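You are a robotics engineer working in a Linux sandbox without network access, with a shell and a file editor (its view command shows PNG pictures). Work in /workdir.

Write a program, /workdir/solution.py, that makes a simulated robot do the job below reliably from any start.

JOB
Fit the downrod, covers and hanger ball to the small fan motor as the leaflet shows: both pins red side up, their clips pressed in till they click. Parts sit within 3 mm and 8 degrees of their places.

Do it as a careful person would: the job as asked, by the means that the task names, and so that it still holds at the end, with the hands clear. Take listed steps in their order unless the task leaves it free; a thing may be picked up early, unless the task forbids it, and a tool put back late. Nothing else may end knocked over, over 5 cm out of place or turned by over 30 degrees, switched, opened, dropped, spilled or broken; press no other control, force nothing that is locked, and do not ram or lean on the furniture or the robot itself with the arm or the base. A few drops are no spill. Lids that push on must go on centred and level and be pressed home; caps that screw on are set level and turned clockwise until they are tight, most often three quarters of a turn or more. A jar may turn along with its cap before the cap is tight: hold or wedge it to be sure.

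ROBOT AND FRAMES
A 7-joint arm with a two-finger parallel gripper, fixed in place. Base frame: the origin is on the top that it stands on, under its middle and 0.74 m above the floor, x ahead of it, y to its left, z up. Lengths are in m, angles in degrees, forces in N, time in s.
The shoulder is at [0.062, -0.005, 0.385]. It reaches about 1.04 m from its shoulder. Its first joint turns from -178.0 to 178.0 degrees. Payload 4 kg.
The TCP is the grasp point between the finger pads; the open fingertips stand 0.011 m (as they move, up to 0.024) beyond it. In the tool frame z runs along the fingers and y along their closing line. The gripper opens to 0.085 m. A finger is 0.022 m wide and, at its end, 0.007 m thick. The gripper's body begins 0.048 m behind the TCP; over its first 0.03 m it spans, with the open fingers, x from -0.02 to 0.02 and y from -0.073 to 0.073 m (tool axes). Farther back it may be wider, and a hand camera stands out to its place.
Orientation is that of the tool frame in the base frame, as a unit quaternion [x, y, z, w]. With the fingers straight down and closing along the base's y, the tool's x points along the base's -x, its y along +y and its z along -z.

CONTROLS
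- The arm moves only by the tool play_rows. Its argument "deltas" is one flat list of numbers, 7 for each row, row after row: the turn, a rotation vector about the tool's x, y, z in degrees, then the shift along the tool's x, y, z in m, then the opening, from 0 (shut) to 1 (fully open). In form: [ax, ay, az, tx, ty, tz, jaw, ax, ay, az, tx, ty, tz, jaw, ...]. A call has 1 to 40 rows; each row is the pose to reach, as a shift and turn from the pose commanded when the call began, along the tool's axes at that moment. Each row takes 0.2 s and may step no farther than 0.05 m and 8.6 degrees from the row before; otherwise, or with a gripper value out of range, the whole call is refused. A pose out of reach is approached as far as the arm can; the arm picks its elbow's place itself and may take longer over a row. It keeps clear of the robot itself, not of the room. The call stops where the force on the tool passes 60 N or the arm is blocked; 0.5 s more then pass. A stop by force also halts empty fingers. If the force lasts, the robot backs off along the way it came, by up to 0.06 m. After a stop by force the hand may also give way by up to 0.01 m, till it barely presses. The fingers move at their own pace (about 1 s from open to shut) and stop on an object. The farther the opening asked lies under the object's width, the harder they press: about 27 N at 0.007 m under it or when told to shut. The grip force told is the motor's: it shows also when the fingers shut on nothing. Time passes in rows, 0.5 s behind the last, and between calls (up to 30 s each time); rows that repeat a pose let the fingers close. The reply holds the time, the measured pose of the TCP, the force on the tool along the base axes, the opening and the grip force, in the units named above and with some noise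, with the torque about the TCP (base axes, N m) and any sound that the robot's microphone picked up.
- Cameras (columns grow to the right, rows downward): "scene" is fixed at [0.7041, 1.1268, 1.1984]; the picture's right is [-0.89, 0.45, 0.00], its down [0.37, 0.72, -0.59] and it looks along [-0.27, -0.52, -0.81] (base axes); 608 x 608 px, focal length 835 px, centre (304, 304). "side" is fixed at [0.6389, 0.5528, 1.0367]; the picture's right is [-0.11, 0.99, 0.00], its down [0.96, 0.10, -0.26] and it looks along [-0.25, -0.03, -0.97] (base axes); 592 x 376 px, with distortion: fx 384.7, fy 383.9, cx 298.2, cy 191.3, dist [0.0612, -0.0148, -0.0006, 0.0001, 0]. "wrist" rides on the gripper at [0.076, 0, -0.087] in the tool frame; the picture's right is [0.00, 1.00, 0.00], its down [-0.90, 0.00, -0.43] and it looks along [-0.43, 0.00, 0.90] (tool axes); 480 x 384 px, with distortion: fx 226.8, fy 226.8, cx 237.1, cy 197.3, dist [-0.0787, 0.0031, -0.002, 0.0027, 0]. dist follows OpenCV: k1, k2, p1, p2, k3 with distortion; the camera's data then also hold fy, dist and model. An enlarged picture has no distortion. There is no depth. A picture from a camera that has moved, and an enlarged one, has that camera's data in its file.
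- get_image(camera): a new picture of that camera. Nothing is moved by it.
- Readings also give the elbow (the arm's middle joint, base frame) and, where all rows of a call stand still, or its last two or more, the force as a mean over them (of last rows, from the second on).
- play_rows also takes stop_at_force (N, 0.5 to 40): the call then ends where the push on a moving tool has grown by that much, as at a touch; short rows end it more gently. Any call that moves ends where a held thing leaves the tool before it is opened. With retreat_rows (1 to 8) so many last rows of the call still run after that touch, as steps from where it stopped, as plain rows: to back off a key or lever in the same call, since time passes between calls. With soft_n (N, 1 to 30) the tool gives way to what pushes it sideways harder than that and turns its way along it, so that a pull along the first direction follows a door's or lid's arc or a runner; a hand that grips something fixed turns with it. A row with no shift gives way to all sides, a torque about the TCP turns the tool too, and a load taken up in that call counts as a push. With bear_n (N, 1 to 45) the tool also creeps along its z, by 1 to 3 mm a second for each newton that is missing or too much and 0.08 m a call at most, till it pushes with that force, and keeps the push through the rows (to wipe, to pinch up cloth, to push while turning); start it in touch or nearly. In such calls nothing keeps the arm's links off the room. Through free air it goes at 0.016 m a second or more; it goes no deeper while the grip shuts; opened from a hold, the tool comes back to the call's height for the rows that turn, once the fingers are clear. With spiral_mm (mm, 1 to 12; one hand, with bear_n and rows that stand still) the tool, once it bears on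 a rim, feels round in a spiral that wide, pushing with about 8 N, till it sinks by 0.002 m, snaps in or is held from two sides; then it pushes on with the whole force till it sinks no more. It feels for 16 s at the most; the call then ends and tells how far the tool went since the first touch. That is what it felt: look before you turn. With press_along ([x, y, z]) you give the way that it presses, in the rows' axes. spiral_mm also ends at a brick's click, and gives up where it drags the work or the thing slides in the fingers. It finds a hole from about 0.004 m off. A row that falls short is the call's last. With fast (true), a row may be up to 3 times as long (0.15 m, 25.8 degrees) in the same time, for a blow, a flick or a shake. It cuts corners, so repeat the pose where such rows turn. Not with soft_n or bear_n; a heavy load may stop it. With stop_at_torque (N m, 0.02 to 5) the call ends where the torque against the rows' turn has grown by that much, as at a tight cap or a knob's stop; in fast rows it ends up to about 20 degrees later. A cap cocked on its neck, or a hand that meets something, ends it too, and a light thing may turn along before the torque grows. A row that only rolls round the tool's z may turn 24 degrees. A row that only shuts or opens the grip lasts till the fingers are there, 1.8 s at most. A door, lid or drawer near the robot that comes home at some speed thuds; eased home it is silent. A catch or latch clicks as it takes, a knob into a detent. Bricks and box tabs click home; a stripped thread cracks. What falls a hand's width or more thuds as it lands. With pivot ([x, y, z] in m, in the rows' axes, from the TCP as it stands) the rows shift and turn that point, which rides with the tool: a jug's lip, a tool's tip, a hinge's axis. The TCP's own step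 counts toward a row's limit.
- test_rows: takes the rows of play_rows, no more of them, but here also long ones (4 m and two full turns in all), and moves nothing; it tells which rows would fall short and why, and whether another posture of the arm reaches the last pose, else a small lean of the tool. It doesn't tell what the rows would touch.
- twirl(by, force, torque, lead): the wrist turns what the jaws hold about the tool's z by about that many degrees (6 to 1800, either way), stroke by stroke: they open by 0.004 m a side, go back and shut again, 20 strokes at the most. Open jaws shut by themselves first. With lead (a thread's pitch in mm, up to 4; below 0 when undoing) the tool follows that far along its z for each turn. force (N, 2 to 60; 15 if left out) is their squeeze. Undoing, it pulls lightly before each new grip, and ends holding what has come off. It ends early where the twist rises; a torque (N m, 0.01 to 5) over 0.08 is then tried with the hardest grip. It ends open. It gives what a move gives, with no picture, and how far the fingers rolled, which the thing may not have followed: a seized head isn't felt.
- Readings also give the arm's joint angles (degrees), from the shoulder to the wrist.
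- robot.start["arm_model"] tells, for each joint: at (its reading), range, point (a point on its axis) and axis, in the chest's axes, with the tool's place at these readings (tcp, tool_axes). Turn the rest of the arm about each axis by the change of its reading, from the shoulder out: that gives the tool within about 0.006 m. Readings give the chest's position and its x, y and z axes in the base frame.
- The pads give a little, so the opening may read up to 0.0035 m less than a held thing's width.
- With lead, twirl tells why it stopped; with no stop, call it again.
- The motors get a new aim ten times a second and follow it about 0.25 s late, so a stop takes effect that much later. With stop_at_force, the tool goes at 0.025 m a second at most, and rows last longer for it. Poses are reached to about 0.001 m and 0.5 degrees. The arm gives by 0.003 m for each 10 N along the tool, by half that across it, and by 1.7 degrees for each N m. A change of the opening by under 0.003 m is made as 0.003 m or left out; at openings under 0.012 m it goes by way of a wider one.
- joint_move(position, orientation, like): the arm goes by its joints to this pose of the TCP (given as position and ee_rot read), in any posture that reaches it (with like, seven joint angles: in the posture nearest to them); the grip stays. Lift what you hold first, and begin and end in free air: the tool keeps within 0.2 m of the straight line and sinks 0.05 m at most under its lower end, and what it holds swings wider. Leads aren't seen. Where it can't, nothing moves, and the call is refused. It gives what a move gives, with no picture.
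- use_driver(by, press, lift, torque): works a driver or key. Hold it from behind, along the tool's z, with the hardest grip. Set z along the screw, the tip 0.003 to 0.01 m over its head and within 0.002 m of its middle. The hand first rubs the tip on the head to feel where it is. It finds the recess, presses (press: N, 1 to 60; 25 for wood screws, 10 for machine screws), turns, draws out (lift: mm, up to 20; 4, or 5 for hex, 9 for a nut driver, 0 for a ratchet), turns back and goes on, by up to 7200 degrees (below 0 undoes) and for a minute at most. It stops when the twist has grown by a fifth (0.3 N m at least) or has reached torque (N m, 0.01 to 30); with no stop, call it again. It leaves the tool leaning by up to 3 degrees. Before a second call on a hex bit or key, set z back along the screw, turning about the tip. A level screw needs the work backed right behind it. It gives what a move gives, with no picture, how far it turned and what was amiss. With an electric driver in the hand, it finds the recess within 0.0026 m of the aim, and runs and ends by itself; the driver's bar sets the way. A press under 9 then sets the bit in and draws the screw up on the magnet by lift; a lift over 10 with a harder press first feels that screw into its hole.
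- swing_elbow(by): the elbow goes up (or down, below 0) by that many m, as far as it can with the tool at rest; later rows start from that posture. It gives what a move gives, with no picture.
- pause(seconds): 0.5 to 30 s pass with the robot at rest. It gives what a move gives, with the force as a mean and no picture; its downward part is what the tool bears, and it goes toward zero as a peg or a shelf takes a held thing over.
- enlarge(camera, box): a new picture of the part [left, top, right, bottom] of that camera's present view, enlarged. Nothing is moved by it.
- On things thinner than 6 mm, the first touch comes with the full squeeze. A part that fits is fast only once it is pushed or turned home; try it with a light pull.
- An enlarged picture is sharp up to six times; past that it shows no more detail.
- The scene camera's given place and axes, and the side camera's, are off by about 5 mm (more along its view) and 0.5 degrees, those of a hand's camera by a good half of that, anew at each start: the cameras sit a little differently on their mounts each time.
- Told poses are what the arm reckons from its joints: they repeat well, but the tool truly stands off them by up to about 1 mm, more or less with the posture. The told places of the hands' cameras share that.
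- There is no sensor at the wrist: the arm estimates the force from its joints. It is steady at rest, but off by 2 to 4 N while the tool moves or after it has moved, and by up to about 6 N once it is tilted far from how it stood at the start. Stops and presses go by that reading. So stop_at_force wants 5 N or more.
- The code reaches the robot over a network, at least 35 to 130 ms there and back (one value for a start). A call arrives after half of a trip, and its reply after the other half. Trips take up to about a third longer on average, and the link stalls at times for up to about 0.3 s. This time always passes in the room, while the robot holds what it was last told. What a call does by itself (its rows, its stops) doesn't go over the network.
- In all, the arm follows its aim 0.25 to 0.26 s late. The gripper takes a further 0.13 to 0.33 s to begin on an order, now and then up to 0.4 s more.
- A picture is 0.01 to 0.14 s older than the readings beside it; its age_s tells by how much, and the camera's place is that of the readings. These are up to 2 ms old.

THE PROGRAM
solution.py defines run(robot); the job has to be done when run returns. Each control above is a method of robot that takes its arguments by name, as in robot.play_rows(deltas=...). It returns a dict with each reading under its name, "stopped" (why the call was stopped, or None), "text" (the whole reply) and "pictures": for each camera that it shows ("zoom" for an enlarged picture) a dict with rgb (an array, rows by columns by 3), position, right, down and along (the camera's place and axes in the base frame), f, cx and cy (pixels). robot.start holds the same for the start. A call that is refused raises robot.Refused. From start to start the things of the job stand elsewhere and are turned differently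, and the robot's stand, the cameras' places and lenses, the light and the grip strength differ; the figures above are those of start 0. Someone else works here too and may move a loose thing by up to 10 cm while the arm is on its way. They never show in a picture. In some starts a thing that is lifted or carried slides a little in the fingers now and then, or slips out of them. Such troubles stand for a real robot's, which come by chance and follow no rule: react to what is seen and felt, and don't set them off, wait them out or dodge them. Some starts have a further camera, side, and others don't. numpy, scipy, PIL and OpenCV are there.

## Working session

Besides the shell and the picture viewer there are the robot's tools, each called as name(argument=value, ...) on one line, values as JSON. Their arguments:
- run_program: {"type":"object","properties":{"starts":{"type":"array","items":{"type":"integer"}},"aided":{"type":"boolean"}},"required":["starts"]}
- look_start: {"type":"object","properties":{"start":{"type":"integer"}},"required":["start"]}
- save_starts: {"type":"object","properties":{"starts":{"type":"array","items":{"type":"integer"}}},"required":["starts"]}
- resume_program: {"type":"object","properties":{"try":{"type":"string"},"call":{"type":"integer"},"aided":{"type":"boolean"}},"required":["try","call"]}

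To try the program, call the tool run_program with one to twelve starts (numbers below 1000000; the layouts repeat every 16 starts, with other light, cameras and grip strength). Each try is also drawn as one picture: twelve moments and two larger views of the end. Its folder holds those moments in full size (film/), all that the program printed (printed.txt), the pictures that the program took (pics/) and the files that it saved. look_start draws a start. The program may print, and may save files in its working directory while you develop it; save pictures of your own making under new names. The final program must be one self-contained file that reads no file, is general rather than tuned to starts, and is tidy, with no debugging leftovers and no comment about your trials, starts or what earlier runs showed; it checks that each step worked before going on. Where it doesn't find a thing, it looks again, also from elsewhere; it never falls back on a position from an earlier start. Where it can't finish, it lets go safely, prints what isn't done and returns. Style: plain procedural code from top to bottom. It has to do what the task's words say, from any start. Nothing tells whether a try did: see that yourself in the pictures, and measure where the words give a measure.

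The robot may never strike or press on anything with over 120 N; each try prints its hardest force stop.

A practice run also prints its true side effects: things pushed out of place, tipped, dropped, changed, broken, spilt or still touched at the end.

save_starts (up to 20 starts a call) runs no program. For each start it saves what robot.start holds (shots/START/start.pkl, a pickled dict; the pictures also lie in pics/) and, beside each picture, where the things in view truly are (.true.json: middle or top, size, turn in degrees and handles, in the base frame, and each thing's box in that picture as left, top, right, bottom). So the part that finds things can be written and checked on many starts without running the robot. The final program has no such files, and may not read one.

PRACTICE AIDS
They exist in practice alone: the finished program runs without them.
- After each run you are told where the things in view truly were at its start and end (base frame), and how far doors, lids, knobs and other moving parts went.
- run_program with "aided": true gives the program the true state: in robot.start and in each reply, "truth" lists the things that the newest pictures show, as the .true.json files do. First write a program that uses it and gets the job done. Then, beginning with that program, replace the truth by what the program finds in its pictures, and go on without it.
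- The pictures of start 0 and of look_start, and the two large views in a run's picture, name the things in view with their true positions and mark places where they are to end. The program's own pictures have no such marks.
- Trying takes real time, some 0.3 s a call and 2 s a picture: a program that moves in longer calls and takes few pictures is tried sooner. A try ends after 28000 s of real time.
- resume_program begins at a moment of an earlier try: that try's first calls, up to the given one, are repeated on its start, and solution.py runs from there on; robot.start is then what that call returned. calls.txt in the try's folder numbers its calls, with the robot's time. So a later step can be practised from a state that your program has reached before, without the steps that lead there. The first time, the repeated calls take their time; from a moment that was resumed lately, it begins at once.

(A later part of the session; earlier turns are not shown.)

```bash
cd /workdir && cat src/a_head.py src/b_shapes2.py && cat stress.json && cat t/stress.py
```

```text
"""Fits the downrod, pins, clips, covers and hanger ball to the fan motor.

Lengths are in mm, angles in degrees, poses are 4 x 4 matrices in the base frame.
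The kit frame has its origin on the table under the motor's axis, x along the
coupling's cross hole towards the downrod's holder and y towards the leaflet.
Parts are measured by fitting their outlines to the edges in enlarged pictures.
"""
from contextlib import suppress
from functools import cache
from itertools import islice, product

import cv2
import numpy as np
from scipy.linalg import block_diag
from scipy.spatial.transform import Rotation

X, Y, Z = np.eye(3)
FULL_OPENING = 85.0
BOARD_TOP = 9.0
TABLE_EDGE = -222.0
ROD_HOLDER = (175, 65)
CLIP_BLOCKS = ((-145, -112), (-205, -112))
ROD_LENGTH = 152.0
LOWER_HOLE = 107.0     # height of the coupling's cross hole
BALL_HOLE = 32.0       # height of the ball's cross hole over its foot
SLEEVE = 16.0          # outer radius of the coupling and of the ball's neck
PIN_LENGTH = 43.2      # from the head to the tip
PIN_HOLE = 36.55       # from the head to the hole for the clip
WIRE = 1.4
CLIP_PIVOT = np.array([0, 0, 9.8])     # the point of a clip's straight leg that ends on the pin's axis
CLIP_TOP = np.array([0, 3.6, 41.2])    # the top of its loop
CLIP_FOOT = np.array([0, 3.2, 0])      # the middle between its legs' ends
OVER_LOOSE_PARTS = 105.0

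rig = {}      # the robot, its last reading, the pose last commanded, the cameras' corrections
things = {}   # what has been found, by name


class Trouble(Exception):
    """A step did not work."""


class Impasse(Trouble):
    """Trying the step again would not help."""


# ---------------------------------------------------------------- poses

def unit(v):
    return v / np.maximum(np.linalg.norm(v, axis=-1, keepdims=True), 1e-9)


def shift(x, y=None, z=None):
    T = np.eye(4)
    T[:3, 3] = x if y is None else (x, y, z)
    return T


def turn(axis, degrees=1.0):
    T = np.eye(4)
    T[:3, :3] = cv2.Rodrigues(np.radians(degrees) * np.asarray(axis, float))[0]
    return T


def inverse(T):
    return np.linalg.inv(T)


def carry(T, points):
    return np.asarray(points, float) @ T[:3, :3].T + T[:3, 3]


def turn_vector(T):
    return Rotation.from_matrix(T[:3, :3]).as_rotvec(degrees=True)


def turned_about(T, point, rotation):
    return shift(point) @ rotation @ shift(-np.asarray(point)) @ T


def angle_between(a, b):
    return float(np.degrees(np.arccos(np.clip(unit(a) @ unit(b), -1, 1))))


def aligning(a, b):
    """The least turn that brings direction a onto b."""
    return turn(unit(np.cross(a, b)), angle_between(a, b))


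def heading(v):
    return float(np.degrees(np.arctan2(v[1], v[0])))


def wrapped(degrees, period=360.0):
    return (degrees + period / 2) % period - period / 2


def apart(A, B):
    """Distance and angle between two poses."""
    D = inverse(A) @ B
    return float(np.linalg.norm(D[:3, 3])), float(np.linalg.norm(turn_vector(D)))


def hand_turn(azimuth, lean=0.0):
    """Fingers down with the camera towards the azimuth; the hand leans that way too, or away if lean < 0."""
    return turn(Z, azimuth) @ turn(Y, lean) @ turn(X, 180)


def motor_shape():
    return turned_shape(
        [(0, 9), (90, 9), (105, 30), (105, 52), (98, 66), (80, 76), (50, 81), (28, 82), (28, 84), (16, 84),
         (16, 123), (13.7, 123), (11.2, 120), (11.2, 91), (0, 91)], rims=(8, 10, 11, 12), flanks=(9,), pitch=1.2,
        marks=[both_sides(rectangle(16.5, 26.5, -1.5, 1.5, 84.2, 0.5)), cross_hole(16, 3.35, LOWER_HOLE)])


def board_shape():
    lines = np.vstack([rectangle(-360, 360, -190, 130, z, 7) for z in (0, BOARD_TOP)])
    return block_shape([(-360, 360, -190, 130, -20, BOARD_TOP)], lines, pitch=50)


def holders_shape():
    """The rod's holder, the ball's peg, the clips' blocks and the two pin rests, in the kit frame."""
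    x, y = ROD_HOLDER
    blocks = [(x - a, x + a, y - b, y + b, BOARD_TOP, 33) for a, b in ((19, 7), (17, 12), (12, 17), (7, 19))]
    blocks += [(x - 12, x + 12, y - 12, y + 12, BOARD_TOP, 24) for x, y in CLIP_BLOCKS]
    blocks.append((267, 283, 47, 63, BOARD_TOP, 30))
    for y in (-42, -124):
        blocks += [(159, 171, y - 9, y + 9, BOARD_TOP, 25), (191, 199, y - 4, y + 4, BOARD_TOP, 17)]
    return block_shape(blocks, pitch=20)


def rod_shape():
    line = [stroke([(10.75, y, 24), (10.75, y, 128)], 2.5) for y in (-0.8, 0.8)]
    return turned_shape([(8.4, 0), (10.65, 0), (10.65, ROD_LENGTH - 0.4), (10.4, ROD_LENGTH), (8.4, ROD_LENGTH)],
                        rims=(1, 3, 4), flanks=(1,),
                        marks=[both_sides(np.vstack(line)), cross_hole(10.65, 3.35, 16), cross_hole(10.65, 3.35, 136)])


def cover_shape():
    return turned_shape([(41, 0), (43.2, 0), (41.2, 8), (40.2, 18), (39.2, 35), (37.2, 52), (32.7, 62), (18, 62), (18, 79.5),
                         (13.55, 88), (11.6, 88), (11.6, 62), (14, 58), (30, 58), (35, 35)],
                        rims=(1, 6, 9, 10), flanks=(1, 2, 3, 4, 5, 7, 8))


def ring_shape():
    return turned_shape([(20.5, 0), (29, 0), (29, 10), (20.5, 10), (18.7, 8), (18.7, 2)],
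                        rims=(0, 1, 2, 3, 4, 5), flanks=(1,), pitch=1.0)


def canopy_shape():
    return turned_shape([(19, 0), (27.05, 0), (27.05, 13), (39.5, 20), (51, 30), (56.4, 41), (60.15, 52), (58.7, 52), (53, 41),
                         (47, 31.5), (37, 22.5), (26, 15), (24, 3), (19, 2)], rims=(1, 6, 13), flanks=(1, 2, 3, 4, 5))


def ball_shape():
    return turned_shape([(11.2, 0), (16.7, 0), (21, 8), (23.1, 18.8), (16, 18.8), (16, 50.2), (15, 51.2), (6.9, 51.2),
                         (6.9, 48), (11.2, 48)], rims=(3, 6, 7), flanks=(1, 2, 4), pitch=1.2,
                        marks=[both_sides(rectangle(8.1, 14.3, -1.6, 1.6, 51.4, 0.5)), cross_hole(16, 3.3, BALL_HOLE)])


def pin_shape():
    """Origin where the shank leaves the head; the shank runs along -x and the red face looks along z."""
    shank = turned_shape([(0, -PIN_LENGTH), (1.3, -PIN_LENGTH), (3, -39.4), (3, 0), (0, 0)], rims=(1,), flanks=(1, 2), pitch=0.8)
    axis, a = turn(Y, 90), np.linspace(0, 2 * np.pi, 25)
    hole = stroke(np.c_[1.62 * np.cos(a) - PIN_HOLE, 1.62 * np.sin(a), np.sqrt(9 - (1.62 * np.sin(a)) ** 2)], 9)
    head = block_shape([(0, 11, -6, 6, -7, 7)], pitch=6)
    corners = np.array([(x, y, z) for x in (0.27, 10.7) for y in (-5.75, 5.75) for z in (-6.75, 6.75)])
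    edges = [stroke([corners[i], corners[i + k]], 0.8)[1:-1] for k in (1, 2, 4) for i in range(8) if not i & k]
    lines = [moved(axis, shank["lines"][::3]), hole, moved(turn(X, 180), hole), *edges,
             rectangle(0.78, 10.2, -5.25, 5.25, 7.1, 0.6)]
    return dict(lines=np.vstack(lines), flanks=shank["flanks"], axis=axis, bound=(np.array([-16.0, 0, 0]), 29.0),
                solid=lambda points: head["solid"](points) | shank["solid"](points @ axis[:3, :3]),
                distance=lambda points: np.minimum(head["distance"](points), shank["distance"](points @ axis[:3, :3])),
                skin=np.vstack([head["skin"], carry(axis, shank["skin"][::3])]))


def clip_shape():
    """Origin at the tip of the straight leg; the loop stands along z and bulges along y."""
    course = [(0, 0), (0, 24.3), (-1.2, 27.5), (-3, 30.2), (-3.4, 33.8), (-2.8, 37.5), (0, 39.8), (3.6, 40.6), (6.9, 39.5),
              (9.4, 37), (9.8, 34), (8.8, 29.3), (6.9, 24), (1.8, 14.4), (2.2, 12.8), (4.5, 10), (4.2, 6.5), (7.2, 0)]
    wire = stroke([(0, y, z) for y, z in course], 0.6)
    return dict(block_shape([(-0.7, 0.7, -4, 10.5, 0, 41.3)], wire), wire=True, solid=lambda points: points[..., 0] > np.inf)


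SHAPES = dict(motor=motor_shape(), board=board_shape(), holders=holders_shape(), rod=rod_shape(), cover=cover_shape(),
              ring=ring_shape(), canopy=canopy_shape(), ball=ball_shape(), pin=pin_shape(), clip=clip_shape())
STAND = block_shape([(-85, 140, -140, 240, 0, 115), (-90, -5, 135, 220, 100, 1200)], pitch=500)   # the robot's plate and pole

# Colours, points that have them, and the way that these must face to be seen, if any.
PAINT = dict(
    rod=[("white", circle(5, z, 4)[:, :3], None) for z in (50, 120)], cover=[("white", circle(26, 45, 10)[:, :3], None)],
    ring=[("brass", circle(24, 6, 10)[:, :3], None)], canopy=[("white", circle(44, 26, 10)[:, :3], None)],
    ball=[("black", circle(14, 25, 10)[:, :3], None), ("red", np.array([(x, 0, 51.4) for x in (-12, -10, 10, 12)]), Z)], clip=[],
    pin=[("grey", np.outer(range(-32, -2, 6), X), None), ("other", carry(shift(-20, 0, 0) @ turn(Y, 90), circle(11, 0, 10)[:, :3]), None)] + [
        ("grey" if roll else "red", carry(turn(X, roll), circle(2, 6.5, 4)[:, :3] + 5.5 * X), turn(X, roll)[:3, 2])
        for roll in (0, 90, 180, 270)])
{"175": {"weak upper clip": 1, "skip": ["cover", "ring", "canopy"]}, "218": {"weak upper clip": 1, "skip": ["cover", "ring", "canopy"]}, "220": {"weak upper clip": 1, "skip": ["cover", "ring", "canopy"]}, "225": {"weak upper clip": 1, "skip": ["cover", "ring", "canopy"]}, "226": {"weak upper clip": 1, "skip": ["cover", "ring", "canopy"]}, "227": {"weak upper clip": 1, "skip": ["cover", "ring", "canopy"]}, "212": {"weak upper clip": 1, "skip": ["cover", "ring", "canopy"]}, "224": {"weak upper clip": 1, "skip": ["cover", "ring", "canopy"]}}import os, json
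_start = int(os.getcwd().split('start')[-1]); _todo = json.load(open('/workdir/stress.json')).get(str(_start), {})
log('STRESS', _todo)
def true_clips():
    seen = set()
    for cam in ('wrist', 'scene'):
        for t in rig['robot'].get_image(camera=cam).get('truth', []):
            c = carry(inverse(kit()), 1000 * np.array(t['centre']))
            if any(k in t['name'] for k in ('clip', 'pin')) and np.hypot(*c[:2]) < 60 and tuple(c) not in seen:
                seen.add(tuple(c)); log('TRUE', t['name'], c, 'yaw %.1f' % wrapped(t['yaw'] - heading(kit()[:3, 0])), 'tilt', t.get('tilt'))
_press_down = press_down
def press_down(name, line, down, length):
    if held() and _todo.pop('weak ' + name, None): log('INJECT weak'); length = misfit(name)[0] - 2.5
    return _press_down(name, line, down, length)
for _n_ in _todo.get('skip', []): SEATS.pop(_n_)
_let_go = let_go
def let_go(name):
    hurt = False
    if 'clicked' in things[name] and 'yaw ' + name in _todo:
        log('INJECT yaw'); hurt = True
        glide(turned_about(rig['aim'], pose_of(name)[:3, 3], turn(Z, _todo.pop('yaw ' + name))), pace=1, stop_at_force=6)
    if is_entered(name) and 'roll ' + name in _todo:
        log('INJECT roll'); hurt = True
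        push(name, 4, 10); roll_by(name, _todo.pop('roll ' + name)); push(name, 0.5, 6)
    _let_go(name)
    if hurt: things[name]['T'] = seat_of(name)
    if kind(name) in ('pin', 'clip') and is_entered(name): true_clips()
_travel = travel
def travel(goal):
    name = held()
    if name and 'drop ' + name in _todo:
        up = _todo.pop('drop ' + name); log('INJECT drop')
        glide(raised(rig['aim'], up))
        rig['robot'].play_rows(deltas=[0, 0, 0, 0, 0, 0, min(1, (rig['width'] + 14) / 85)])
        glide(rig['aim'], dwell=4)
    return _travel(goal)
_wrap('press_from_above', lambda *a: true_clips())
_run = run
def run(robot):
    try: _run(Traced(robot))
    except Exception:
        log(traceback.format_exc()); print(traceback.format_exc()[-400:])
    log('END real', int(time.time() - _t0))
```

```bash
cd /workdir && cat src/g_find.py src/f_kit.py && cat src/b_shapes.py
```

```text
# ---------------------------------------------------------------- measuring parts

SEEN = 0.55   # the agreement from which a part counts as seen


def tool_now():
    return rig["tool"] @ rig["drift"]


def pose_of(name):
    return tool_now() @ things[name]["T"] if things[name]["held"] else things[name]["T"]


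def middle_of(name):
    return carry(pose_of(name), things[name]["shape"]["bound"][0])


def bystanders(but=None):
    """What may stand between a camera and a part."""
    return [thing for name, thing in things.items() if name != but and not thing.get("lost")]


def share_in_sight(view, name):
    return len(outline(view, things[name], bystanders())[0]) / len(things[name]["shape"]["lines"])


def both_cameras(point, size):
    wrist, scene = close_up("wrist", point, size), close_up("scene", point, size)
    scene["drift"] = wrist["drift"]
    return [wrist, scene]


def frame_size(shape):
    return 2.3 * shape["bound"][1] + 20


def doubt_resting(body, spread):
    """Doubts a pose along and about the base's axes through the middle of the part."""
    return doubt(body, spread, inverse(body["T"]) @ shift(carry(body["T"], body["shape"]["bound"][0])))


def agreement(found):
    """The share of an outline that lies on edges, over several views, each counted by how much of it it shows.

    A view that agrees counts for more than one that doesn't, since something unknown may stand in that one's way."""
    weights = np.minimum(found[:, 1], 0.3) * (0.3 + found[:, 0])
    return float(found[:, 0] @ weights / max(weights.sum(), 0.15))


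def best_fit(views, bodies, free, others, searches, enough=0.75):
    """Fits the free bodies, the drift and the scene camera to pairs of views, searching wider while a body sits badly.

    Changes nothing; returns the first body's agreement, and each unknown with its fitted pose."""
    unknowns = [*free, views[1]["lens"], *(view["drift"] for view in views[::2])]
    start, best = [u["T"] for u in unknowns], None
    for search in searches:
        found = fit([(view, body) for body in bodies for view in views], unknowns, search, others)
        quality = [agreement(rows) for rows in found.reshape(len(bodies), len(views), 2)]
        if best is None or sum(quality) > sum(best[0]) + 0.03:
            best = quality, [(u, u["T"]) for u in unknowns]
        for u, T in zip(unknowns, start):
            u["T"] = T
        if min(best[0]) > enough:
            break
    return best[0][0], best[1]


def observe(views, free, fixed=()):
    """Refits the free things to the views, and the arm's drift by the fixed ones.

    Returns the agreement of the first of the free things; if that one is not seen, nothing is changed."""
    bodies = [things[name] for name in (*free, *fixed)]
    quality, fitted = best_fit(views, bodies, bodies[:len(free)], bystanders(), (0, 4, 12))
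    if quality > SEEN:
        for unknown, T in fitted:
            unknown["T"] = T
        rig["drift"] = views[0]["drift"]["T"]
    return quality


def match(view, part, body, points, tangents, reach):
    """Slides an outline and the part's colours over the picture by up to reach mm. Returns the best score and its shift."""
    steps = int(reach * pixels_per_mm(view, body))
    scores = shift_scores(view, body, *pixels_and_normals(view, body, points, tangents), steps)
    colours = patches(part, placed(body, view), eye_pose(view)[:3, 3])
    for colour, probes in colours:
        weight = 0.35 if colour == "other" else 0.6
        scores *= 1 - weight + weight * slide([colour_maps(view)[colour]] * len(probes), project(view, probes), steps)
    _, score, _, jump = cv2.minMaxLoc(scores)
    telling = part != "pin" or any(colour == "red" for colour, _ in colours)
    return score * (1.0 if telling else 0.75), np.subtract(jump, steps)


def tint(views, part, body, others):
    """How well the colours at a part's place match its own, in the views that show them."""
    matches = {}
    for view in views:
        for colour, probes in patches(part, placed(body, view), eye_pose(view)[:3, 3]):
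            probes = probes[in_sight(view, probes, others)]
            if len(probes):
                matches.setdefault(colour, []).append(sample(colour_maps(view)[colour], project(view, probes)[None]).mean())
    return float(np.mean([np.mean(values) for values in matches.values()] or [1.0]))


def redness(views, pin):
    """How red the place of a pin's red face is, in the view that shows it best, if only as a sliver."""
    probes = np.array([circle(2, z, 4)[:, :3] + 5.5 * X for z in (6.8, 7.2, 7.6)])
    facing = [view for view in views if unit(carry(inverse(placed(pin, view)), eye_pose(view)[:3, 3]))[2] > 0.03]
    return max((sample(colour_maps(view)["red"], project(view, carry(placed(pin, view), probes))).mean(axis=1).max()
                for view in facing), default=0.0)


def likeliest(views, name, guesses, resting=False):
    """Fits the most promising of these guesses at a part. Returns the best one's agreement, its likeness and itself.

    The likeness goes by the colours and, for a part that rests on the floor, by whether it touches that."""
    part, others, rated = kind(name), bystanders(name), []

    def promise(body):
        outlines = [(view, *outline(view, body, others)) for view in views]
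        return sum(match(view, part, body, points[::2], tangents[::2], 4)[0] for view, points, tangents in outlines if len(points) > 24)

    for body in sorted(guesses, key=promise, reverse=True)[:5]:
        quality, fitted = best_fit(views, [body], [body], others, (0, 5), enough=0.9)
        body["T"] = fitted[0][1]
        flipped = dict(body, T=body["T"] @ turn(X, 180))
        if part == "pin" and redness(views, flipped) > max(0.3, redness(views, body)):
            body = flipped
        afloat = np.clip(abs(floor_distance(part, body["T"])) - 2, 0, 4) if resting else 0
        rated.append((quality, (0.4 + 0.6 * tint(views, part, body, others)) * (1 - 0.06 * afloat), body))
    return max(rated, key=lambda rating: rating[0] * rating[1])


# ---------------------------------------------------------------- finding the parts

def attitudes(part, fallen):
    """For each way that a part may rest, its poses turned about the vertical."""
    found = []
    for rest in rests(part)[:None if fallen else 1]:
        upright, large = abs(rest[2, 2]) > 0.999, SHAPES[part]["bound"][1] > 50
        step = 360 if upright and part not in ("ball", "clip") else 5 if large else 12
        rolls = (0, 90, 180, 270) if part == "pin" and rest[2, 2] > 0.9 else (0,)
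        found.append([turn(Z, yaw) @ rest @ turn(X, roll) for yaw in range(0, 180 if upright and part != "clip" else 360, step) for roll in rolls])
    return found


def scan(view, part, spots, poses, reach):
    """Slides the part in each pose over the picture, up to reach mm from each spot. Returns pairs of score and pose."""
    shape, eye, found = SHAPES[part], eye_pose(view)[:3, 3], []
    for spot, pose in product(spots, poses):
        body = dict(T=shift(spot) @ pose, shape=shape, held=False)
        points, tangents = edges_from(shape, carry(inverse(body["T"]), eye))
        chosen = np.linspace(0, len(points) - 1, 130).astype(int)
        chosen = chosen[~hidden(carry(body["T"], points[chosen]), eye, shape, body["T"])]
        score, jump = match(view, part, body, points[chosen], tangents[chosen], reach)
        middle = carry(body["T"], shape["bound"][0])
        found.append((score, shift(on_plane(view, project(view, middle) + jump, middle[2]) - middle) @ body["T"]))
    return found


def best_first(found, least):
    return [T for score, T in sorted(found, key=lambda pair: -pair[0]) if score > least]


def sweep(view, part, fallen):
    """Scans all of the board and the table round it that the view shows. Returns poses, the likeliest first."""
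    found = []
    for poses in attitudes(part, fallen):
        pitch = np.clip(2600 / carry(poses[0], SHAPES[part]["skin"])[:, 2].max(), 25, 130)
        spots = carry(kit(), [(x + pitch / 2, y + pitch / 2, BOARD_TOP) for x in np.arange(-450, 450, pitch)
                              for y in np.arange(-225, 165, pitch)])
        found += scan(view, part, spots[in_picture(view, project(view, spots), -pitch / 3)], poses, 0.6 * pitch)
    return best_first(found, 0.25)


def variants(part, T, eye):
    """Guesses at a part that is seen at about T: turned about its axis and, at the board's edge, tilted."""
    shape = SHAPES[part]
    middle = carry(T, shape["bound"][0])
    edge = np.abs(carry(inverse(kit()), middle)[:2] - SHAPES["board"]["bound"][0][:2]) - [360, 160]
    astride = bool(abs(edge.max()) < shape["bound"][1])
    if part == "pin":
        tilts = [turn(np.cross(Z, T[:3, 0]), tilt) for tilt in (0, -6, -12, 9, 17, 24)]
        spins = [turn(X, roll) for roll in (0, 90, 180, 270)]
    else:
        tilts = [turn(kit()[:3, 1 - np.argmax(edge)], tilt) for tilt in (0, 12, -12)]
        spins = [turn(Z, spin) for spin in (range(0, 180, 15) if part in ("rod", "ball") else (0,))]
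    guesses = []
    for (tilt, on_table), spin in product([(tilts[0], True)] * astride + [(tilt, False) for tilt in tilts[:9 if astride else 1]], spins):
        pose = turned_about(T @ spin, middle, tilt)
        for _ in range(4):
            gap = carry(pose, shape["skin"])[:, 2].min() if on_table else floor_distance(part, pose)
            pose = shift((middle - eye) * gap / (eye[2] - middle[2])) @ pose
        guesses.append(doubt_resting(dict(T=pose, shape=shape, held=False), [3, 3, 2, *[5 if astride else 2] * 2, 8]))
    return guesses


def recognise(name, T, fallen=None):
    """Looks closely for a part at T or, if told whether it may have fallen, in any pose there. Returns whether it is found."""
    part, shape = kind(name), SHAPES[kind(name)]
    middle = carry(T, shape["bound"][0])
    views = both_cameras(middle, frame_size(shape) + 15)
    guesses = [doubt_resting(dict(T=T, shape=shape, held=False), [3, 3, 2, 2, 2, 8])]
    if fallen is not None:
        poses = [pose for poses in attitudes(part, fallen) for pose in poses]
        rough = best_first(scan(views[0], part, [[*middle[:2], BOARD_TOP]], poses, 20), 0.15)[:4]
        guesses = [guess for pose in rough for guess in variants(part, pose, eye_pose(views[0])[:3, 3])]
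    if not guesses:
        return False
    quality, likeness, body = likeliest(views, name, guesses, resting=fallen is not None)
    if part == "pin":   # the gleam along its shank passes for an edge
        nudged = [turned_about(body["T"], body["T"][:3, 3], turn(Z, yaw)) for yaw in np.linspace(-7, 7, 5)]
        quality, likeness, body = likeliest(views, name, [doubt_resting(dict(body, T=T), [2, 2, 2, 3, 3, 4]) for T in nudged], True)
    alike = max(quality * likeness, quality - 0.3) > (0.78 if part == "clip" else 0.6)
    in_view = sum(len(outline(view, body, bystanders(name))[0]) for view in views) > 0.5 * len(shape["lines"])
    if found := alike and in_view and is_vacant(name, body["T"]):
        things[name] = dict(body, quality=quality)
    return found


def look_for(name, view, poses, fallen):
    """Looks at the part's holder and then at the first few different places of these poses. Returns whether it is found."""
    if any(recognise(name, T) for T in holder_poses(name)):
        return True
    tried = []
    for T in poses():
        middle = carry(T, SHAPES[kind(name)]["bound"][0])
        new = len(tried) < 4 and all(np.linalg.norm(middle - other) > 20 for other in tried)
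        if new and is_vacant(name, T) and len(in_sight(view, middle[None], bystanders(name))):
            tried.append(middle)
            if recognise(name, T, fallen):
                return True
    return False


def search(names, near=()):
    """Looks down on the table from one place after another, first over the given points, till the parts are found."""
    missing, fallen = list(names), len(near) > 0
    lookouts = [carry(inverse(kit()), point)[:2] for point in near]
    for x, y in lookouts + [(230, -50), (-230, -50), (0, -130), (330, -150), (-330, -150), (150, 60), (-150, 60)]:
        with suppress(Trouble):
            over(x, y)
            view = mosaic()
            swept = cache(lambda part: sweep(view, part, fallen))
            missing = [name for name in missing if not look_for(name, view, lambda: swept(kind(name)), fallen)]
        if not missing:
            return
    raise Impasse("not found: " + ", ".join(missing))


# ---------------------------------------------------------------- finding the kit

def kit_from_colour(views):
    """The pose at which the green board, with the motor standing on it, best matches the views."""
    pitch, axis = 6.0, np.arange(-1250.0, 1251.0, 6.0)
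    x, y = np.meshgrid(axis, axis)
    layers = []
    for height in (BOARD_TOP, 45.0):
        green = np.zeros(x.shape, np.float32)
        for view in views:
            pixels = project(view, np.dstack([x, y, np.full(x.shape, height)]))
            r, g, b = np.moveaxis(sample(view["rgb"], pixels).astype(np.float32) + 3, -1, 0)
            green += np.where((g > 1.12 * r) & (g > 1.18 * b), 1.0, -0.3) * in_picture(view, pixels) * (r + g + b > 15)
        layers.append(np.clip(green, -0.3, 1))
    u, v = np.meshgrid(*[np.arange(-75, 76) * pitch] * 2)
    motor = cv2.filter2D(layers[1], -1, -2 * (np.hypot(u, v) < 98).astype(np.float32))
    best = (-np.inf, None)
    for yaw in range(0, 360, 3):
        outside = SHAPES["board"]["distance"](carry(turn(Z, -yaw), np.dstack([u, v, np.full(u.shape, BOARD_TOP)])))
        pattern = np.where(outside <= 0, np.hypot(u, v) > 150, -1.5 * (outside < 40)).astype(np.float32)
        _, score, _, (column, row) = cv2.minMaxLoc(cv2.filter2D(layers[0], -1, pattern) + motor)
        if score > best[0]:
            best = score, shift(axis[column], axis[row], 0) @ turn(Z, yaw)
    return best[1]


def place_kit(T):
    for name in ("motor", "board", "holders"):
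        things[name] = estimate(T, [4, 4, 0.3, 0.03, 0.03, 0.5], SHAPES[name])


def outward(point):
    """The azimuth that points away from the robot."""
    return heading(point - rig["arm"]["points"][0])


def over(x, y):
    """Brings the wrist camera high over a point of the kit frame, with the fingers out of the way."""
    point = carry(kit(), [x, y, BOARD_TOP])
    look_from(point - 115 * turn(Z, outward(point))[:3, 0], outward(point), -10, 460)
    return point


def find_kit():
    """Finds the board and the motor on it; where the guess is not borne out, looks from further places."""
    views = [snapshot("scene"), snapshot("wrist")]
    for azimuth in (0, 50, -50, 100, -100):
        place_kit(kit_from_colour(views))
        board = doubt(things["board"], [30, 30, 0.3, 0.03, 0.03, 4])
        try:
            over(0, -30)
            views.append(snapshot("wrist"))
            found = fit([(views[-1], board)], [board, rig["lens"]["wrist"]], 40, [things["motor"]])[0, 0]
            if found > 0.5:
                return place_kit(board["T"])
        except Trouble:
            pass
        things.clear()
        travel(turn(Z, azimuth) @ shift(480, 0, 420) @ hand_turn(0, -20))
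        views.append(snapshot("wrist"))
    raise Trouble("the kit was not found")


def calibrate():
    """Measures how both cameras really sit, on the coupling and on the fingers."""
    motor, board, lens = things["motor"], things["board"], rig["lens"]
    coupling, pairs = carry(kit(), [0, 0, 105]), []
    set_jaws(50)
    for azimuth in (-80, 0, 80):
        T = shift(coupling + [0, 0, 80]) @ hand_turn(outward(coupling) + azimuth)
        glide(T) if pairs else travel(T)
        pairs.append((close_up("wrist", coupling, 90), motor))
    unknowns = [motor, lens["wrist"]] + [view["drift"] for view, _ in pairs]
    fit(pairs, unknowns, 15)
    for opening in (50, 14):
        set_jaws(opening)
        view = close_up("wrist", carry(rig["tool"], [6, 0, 0]), max(45, opening + 25))
        pairs.append((view, estimate(np.eye(4), [1] * 6, fingers_shape(view["width"]), held=True)))
    found = fit(pairs, unknowns, 2)
    if found[:, 0].min() < 0.6:
        raise Trouble("the motor's coupling was not recognised")
    place_kit(motor["T"])
    set_jaws(FULL_OPENING)


def calibrate_scene_camera():
    """Measures how the scene camera really stands, on the board and the coupling."""
    lens, motor = rig["lens"]["scene"], things["motor"]
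    pairs = [(snapshot("scene"), things["board"])]
    fit(pairs, [lens], 30, [motor])
    pairs.append((close_up("scene", carry(kit(), [0, 0, 105]), 90), motor))
    fit(pairs, [lens], 8, [motor])
    rely_on(lens, [0.7, 0.7, 1.5, 0.02, 0.02, 0.1])
# ---------------------------------------------------------------- shapes

def stroke(corners, pitch=1.0):
    """Points with tangents (rows of six) along a line through the corners."""
    corners, rows = np.asarray(corners, float), []
    for a, b in zip(corners, corners[1:]):
        count = max(1, round(np.linalg.norm(b - a) / pitch))
        rows += [np.r_[a + (b - a) * (k + 0.5) / count, unit(b - a)] for k in range(count)]
    return np.array(rows)


def circle(radius, z, count=48):
    a = np.linspace(0, 2 * np.pi, count, endpoint=False)
    return np.c_[radius * np.cos(a), radius * np.sin(a), np.full(count, z), -np.sin(a), np.cos(a), np.zeros(count)]


def rectangle(x0, x1, y0, y1, z, pitch=1.0):
    return stroke([(x0, y0, z), (x1, y0, z), (x1, y1, z), (x0, y1, z), (x0, y0, z)], pitch)


def moved(T, rows):
    return np.c_[carry(T, rows[:, :3]), rows[:, 3:] @ T[:3, :3].T]


def both_sides(rows):
    return np.vstack([rows, moved(turn(Z, 180), rows)])


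def cross_hole(wall, radius, z):
    """The rims of a hole along x through a tube about z."""
    a = np.linspace(0, 2 * np.pi, 25)
    y = radius * np.cos(a)
    return both_sides(stroke(np.c_[np.sqrt(wall ** 2 - y ** 2), y, z + radius * np.sin(a)], 9))


def box_distance(points, middle, half):
    over = np.abs(points - middle) - half
    return np.linalg.norm(np.maximum(over, 0), axis=-1) + np.minimum(over.max(axis=-1), 0)


def turned_shape(profile, rims, flanks, marks=(), pitch=2.0):
    """A part that is round about z.

    profile: its section as (radius, z) corners, anticlockwise; rims: the corners that show as circles;
    flanks: the sides, by their first corner, that show as silhouettes; marks: further edges."""
    profile = np.asarray(profile, float)
    radius, low, high = profile[:, 0].max(), profile[:, 1].min(), profile[:, 1].max()
    section = np.zeros((int(5 * (high - low)) + 21, int(5 * radius) + 11), np.uint8)
    cv2.fillPoly(section, [np.round(5 * (profile - [0, low - 2])).astype(np.int32)], 1)
    field = (cv2.distanceTransform(1 - section, cv2.DIST_L2, 5) - cv2.distanceTransform(section, cv2.DIST_L2, 5)) / 5

    def distance(points):
        r, z = np.hypot(points[..., 0], points[..., 1]), points[..., 2]
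        r_in, z_in = np.minimum(r, radius + 1.8), np.clip(z, low - 1.8, high + 1.8)
        return field[(5 * (z_in - low + 2) + 0.5).astype(int), (5 * r_in + 0.5).astype(int)] + np.hypot(r - r_in, z - z_in)

    flat = np.c_[profile, np.zeros(len(profile))]
    return dict(lines=np.vstack([circle(*profile[k], int(36 + profile[k, 0])) for k in rims] + list(marks)),
                flanks=np.vstack([stroke(flat[k:k + 2], pitch) for k in flanks]), axis=np.eye(4), plain=not marks,
                distance=distance, solid=lambda points: distance(points) < -0.45,
                skin=np.vstack([circle(r, z, 12)[:, :3] for r, z in np.r_[profile, stroke(flat, 15)[:, :2]]]),
                bound=(np.array([0, 0, (low + high) / 2]), np.hypot(radius, (high - low) / 2)))


def block_shape(blocks, lines=np.zeros((0, 6)), pitch=7.0):
    """A part made of blocks, each (x0, x1, y0, y1, z0, z1), with the edges that show."""
    spans = np.sort(np.asarray(blocks, float).reshape(-1, 3, 2), axis=2)
    skin = []
    for span in spans:
        grid = np.stack(np.meshgrid(*[np.linspace(a, b, int((b - a) / pitch) + 2) for a, b in span]), -1).reshape(-1, 3)
        skin.append(grid[np.any((grid == span[:, 0]) | (grid == span[:, 1]), axis=1)])
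    low, high = spans[:, :, 0].min(axis=0), spans[:, :, 1].max(axis=0)

    def solid(points):
        inside, (x, y, z) = np.zeros(points.shape[:-1], bool), np.moveaxis(points, -1, 0)
        for (x0, x1), (y0, y1), (z0, z1) in spans + [0.45, -0.45]:
            inside |= (x > x0) & (x < x1) & (y > y0) & (y < y1) & (z > z0) & (z < z1)
        return inside

    return dict(lines=lines, solid=solid, skin=np.vstack(skin), bound=((low + high) / 2, np.linalg.norm(high - low) / 2),
                distance=lambda points: np.min([box_distance(points, s.mean(axis=1), np.ptp(s, axis=1) / 2) for s in spans], axis=0))


def edges_from(shape, eye):
    """Points and tangents of a shape's edges and of its silhouette as seen from the eye."""
    rows = [shape["lines"]]
    if "flanks" in shape:
        e = carry(inverse(shape["axis"]), eye)
        r, z, _, dr, dz, _ = shape["flanks"].T
        cosine = (r + dr / dz * (e[2] - z)) / max(np.hypot(e[0], e[1]), 1e-6)
        r, z, dr, dz, cosine = (v[np.abs(cosine) < 0.97] for v in (r, z, dr, dz, cosine))
        for side in (-1, 1):
            a = np.arctan2(e[1], e[0]) + side * np.arccos(cosine)
            points = np.c_[r * np.cos(a), r * np.sin(a), z]
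            normals = np.c_[dz * np.cos(a), dz * np.sin(a), -dr]
            rows.append(moved(shape["axis"], np.c_[points, unit(np.cross(normals, e - points))]))
    rows = np.vstack(rows)
    return rows[:, :3], rows[:, 3:]


def fingertip(width):
    """How far the fingertips stand beyond the TCP at this opening."""
    return float(np.sqrt(57.15 ** 2 - (width / 2 - 5.7) ** 2) - 32.4)


def hand_shape(width):
    width = round(2 * width) / 2
    if ("hand", width) not in rig:
        half, tip = width / 2, fingertip(width)
        blocks = [(-20, 20, -42, 42, -85, -48), (-39, 39, -39, 39, -190, -82), (-60, -37, -15, 15, -120, -79),
                  (62, 98, -14, 14, -116, -80), (39, 62, -8, 8, -128, -100), (39, 77, -46, 46, -180, -135)]
        for s in (-1, 1):
            blocks += [(-11, 11, s * half, s * (half + 6.6), tip - 37.5, tip),
                       (-7, 7, s * (half + 6), s * (half + 13.3), tip - 44, tip - 5.5),
                       (-13, 13, s * (half + 2), s * (half + 31), tip - 56, tip - 43)]
            for k in (0.2, 0.5, 0.8):
                inner, outer, z = np.array([half + 4, half + 33, tip - 54]) * (1 - k) + k * np.array([7, 57 + 0.4 * half, -66])
                blocks += [(-19.5, 19.5, s * inner, s * (inner + 20), z - 9, z + 5), (-11, 11, s * inner, s * outer, z - 9, z + 5)]
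        shape = block_shape(blocks, pitch=9.0)
        tips = [stroke([(-x, half + y, tip - z), (x, half + y, tip - z)], 2) for x, y, z in ((11, 6.6, 0), (7, 13.3, 5.5))]
        rig["hand", width] = dict(shape, skin=np.vstack([shape["skin"], both_sides(np.vstack(tips))[:, :3]]))
    return rig["hand", width]


def fingers_shape(width):
    """The edges of the fingers that the wrist camera sees."""
    half, tip, lines = width / 2 + 0.1, fingertip(width), []
    for s in (-1, 1):
        inner, outer = s * (half + 1.6), s * (half + 6.65)
        lines += [stroke([(x, y, tip - 36.5), (x, y, tip - 4)]) for x, y in ((11, inner), (11, outer), (-11, s * half))]
        lines += [stroke([(x, inner, z), (x, outer, z)], 0.3)[2:-2] for x, z in ((11, tip - 37.45), (10.1, tip - 0.9))]
        lines.append(stroke([(6.8, s * (half + 13.7), tip - 30), (6.8, s * (half + 13.7), tip - 12)]))
        lines.append(stroke([(6.8, s * (half + 8), tip - 5.65), (6.8, s * (half + 10.5), tip - 5.65)], 0.3))
    return dict(hand_shape(width), lines=np.vstack(lines))
```

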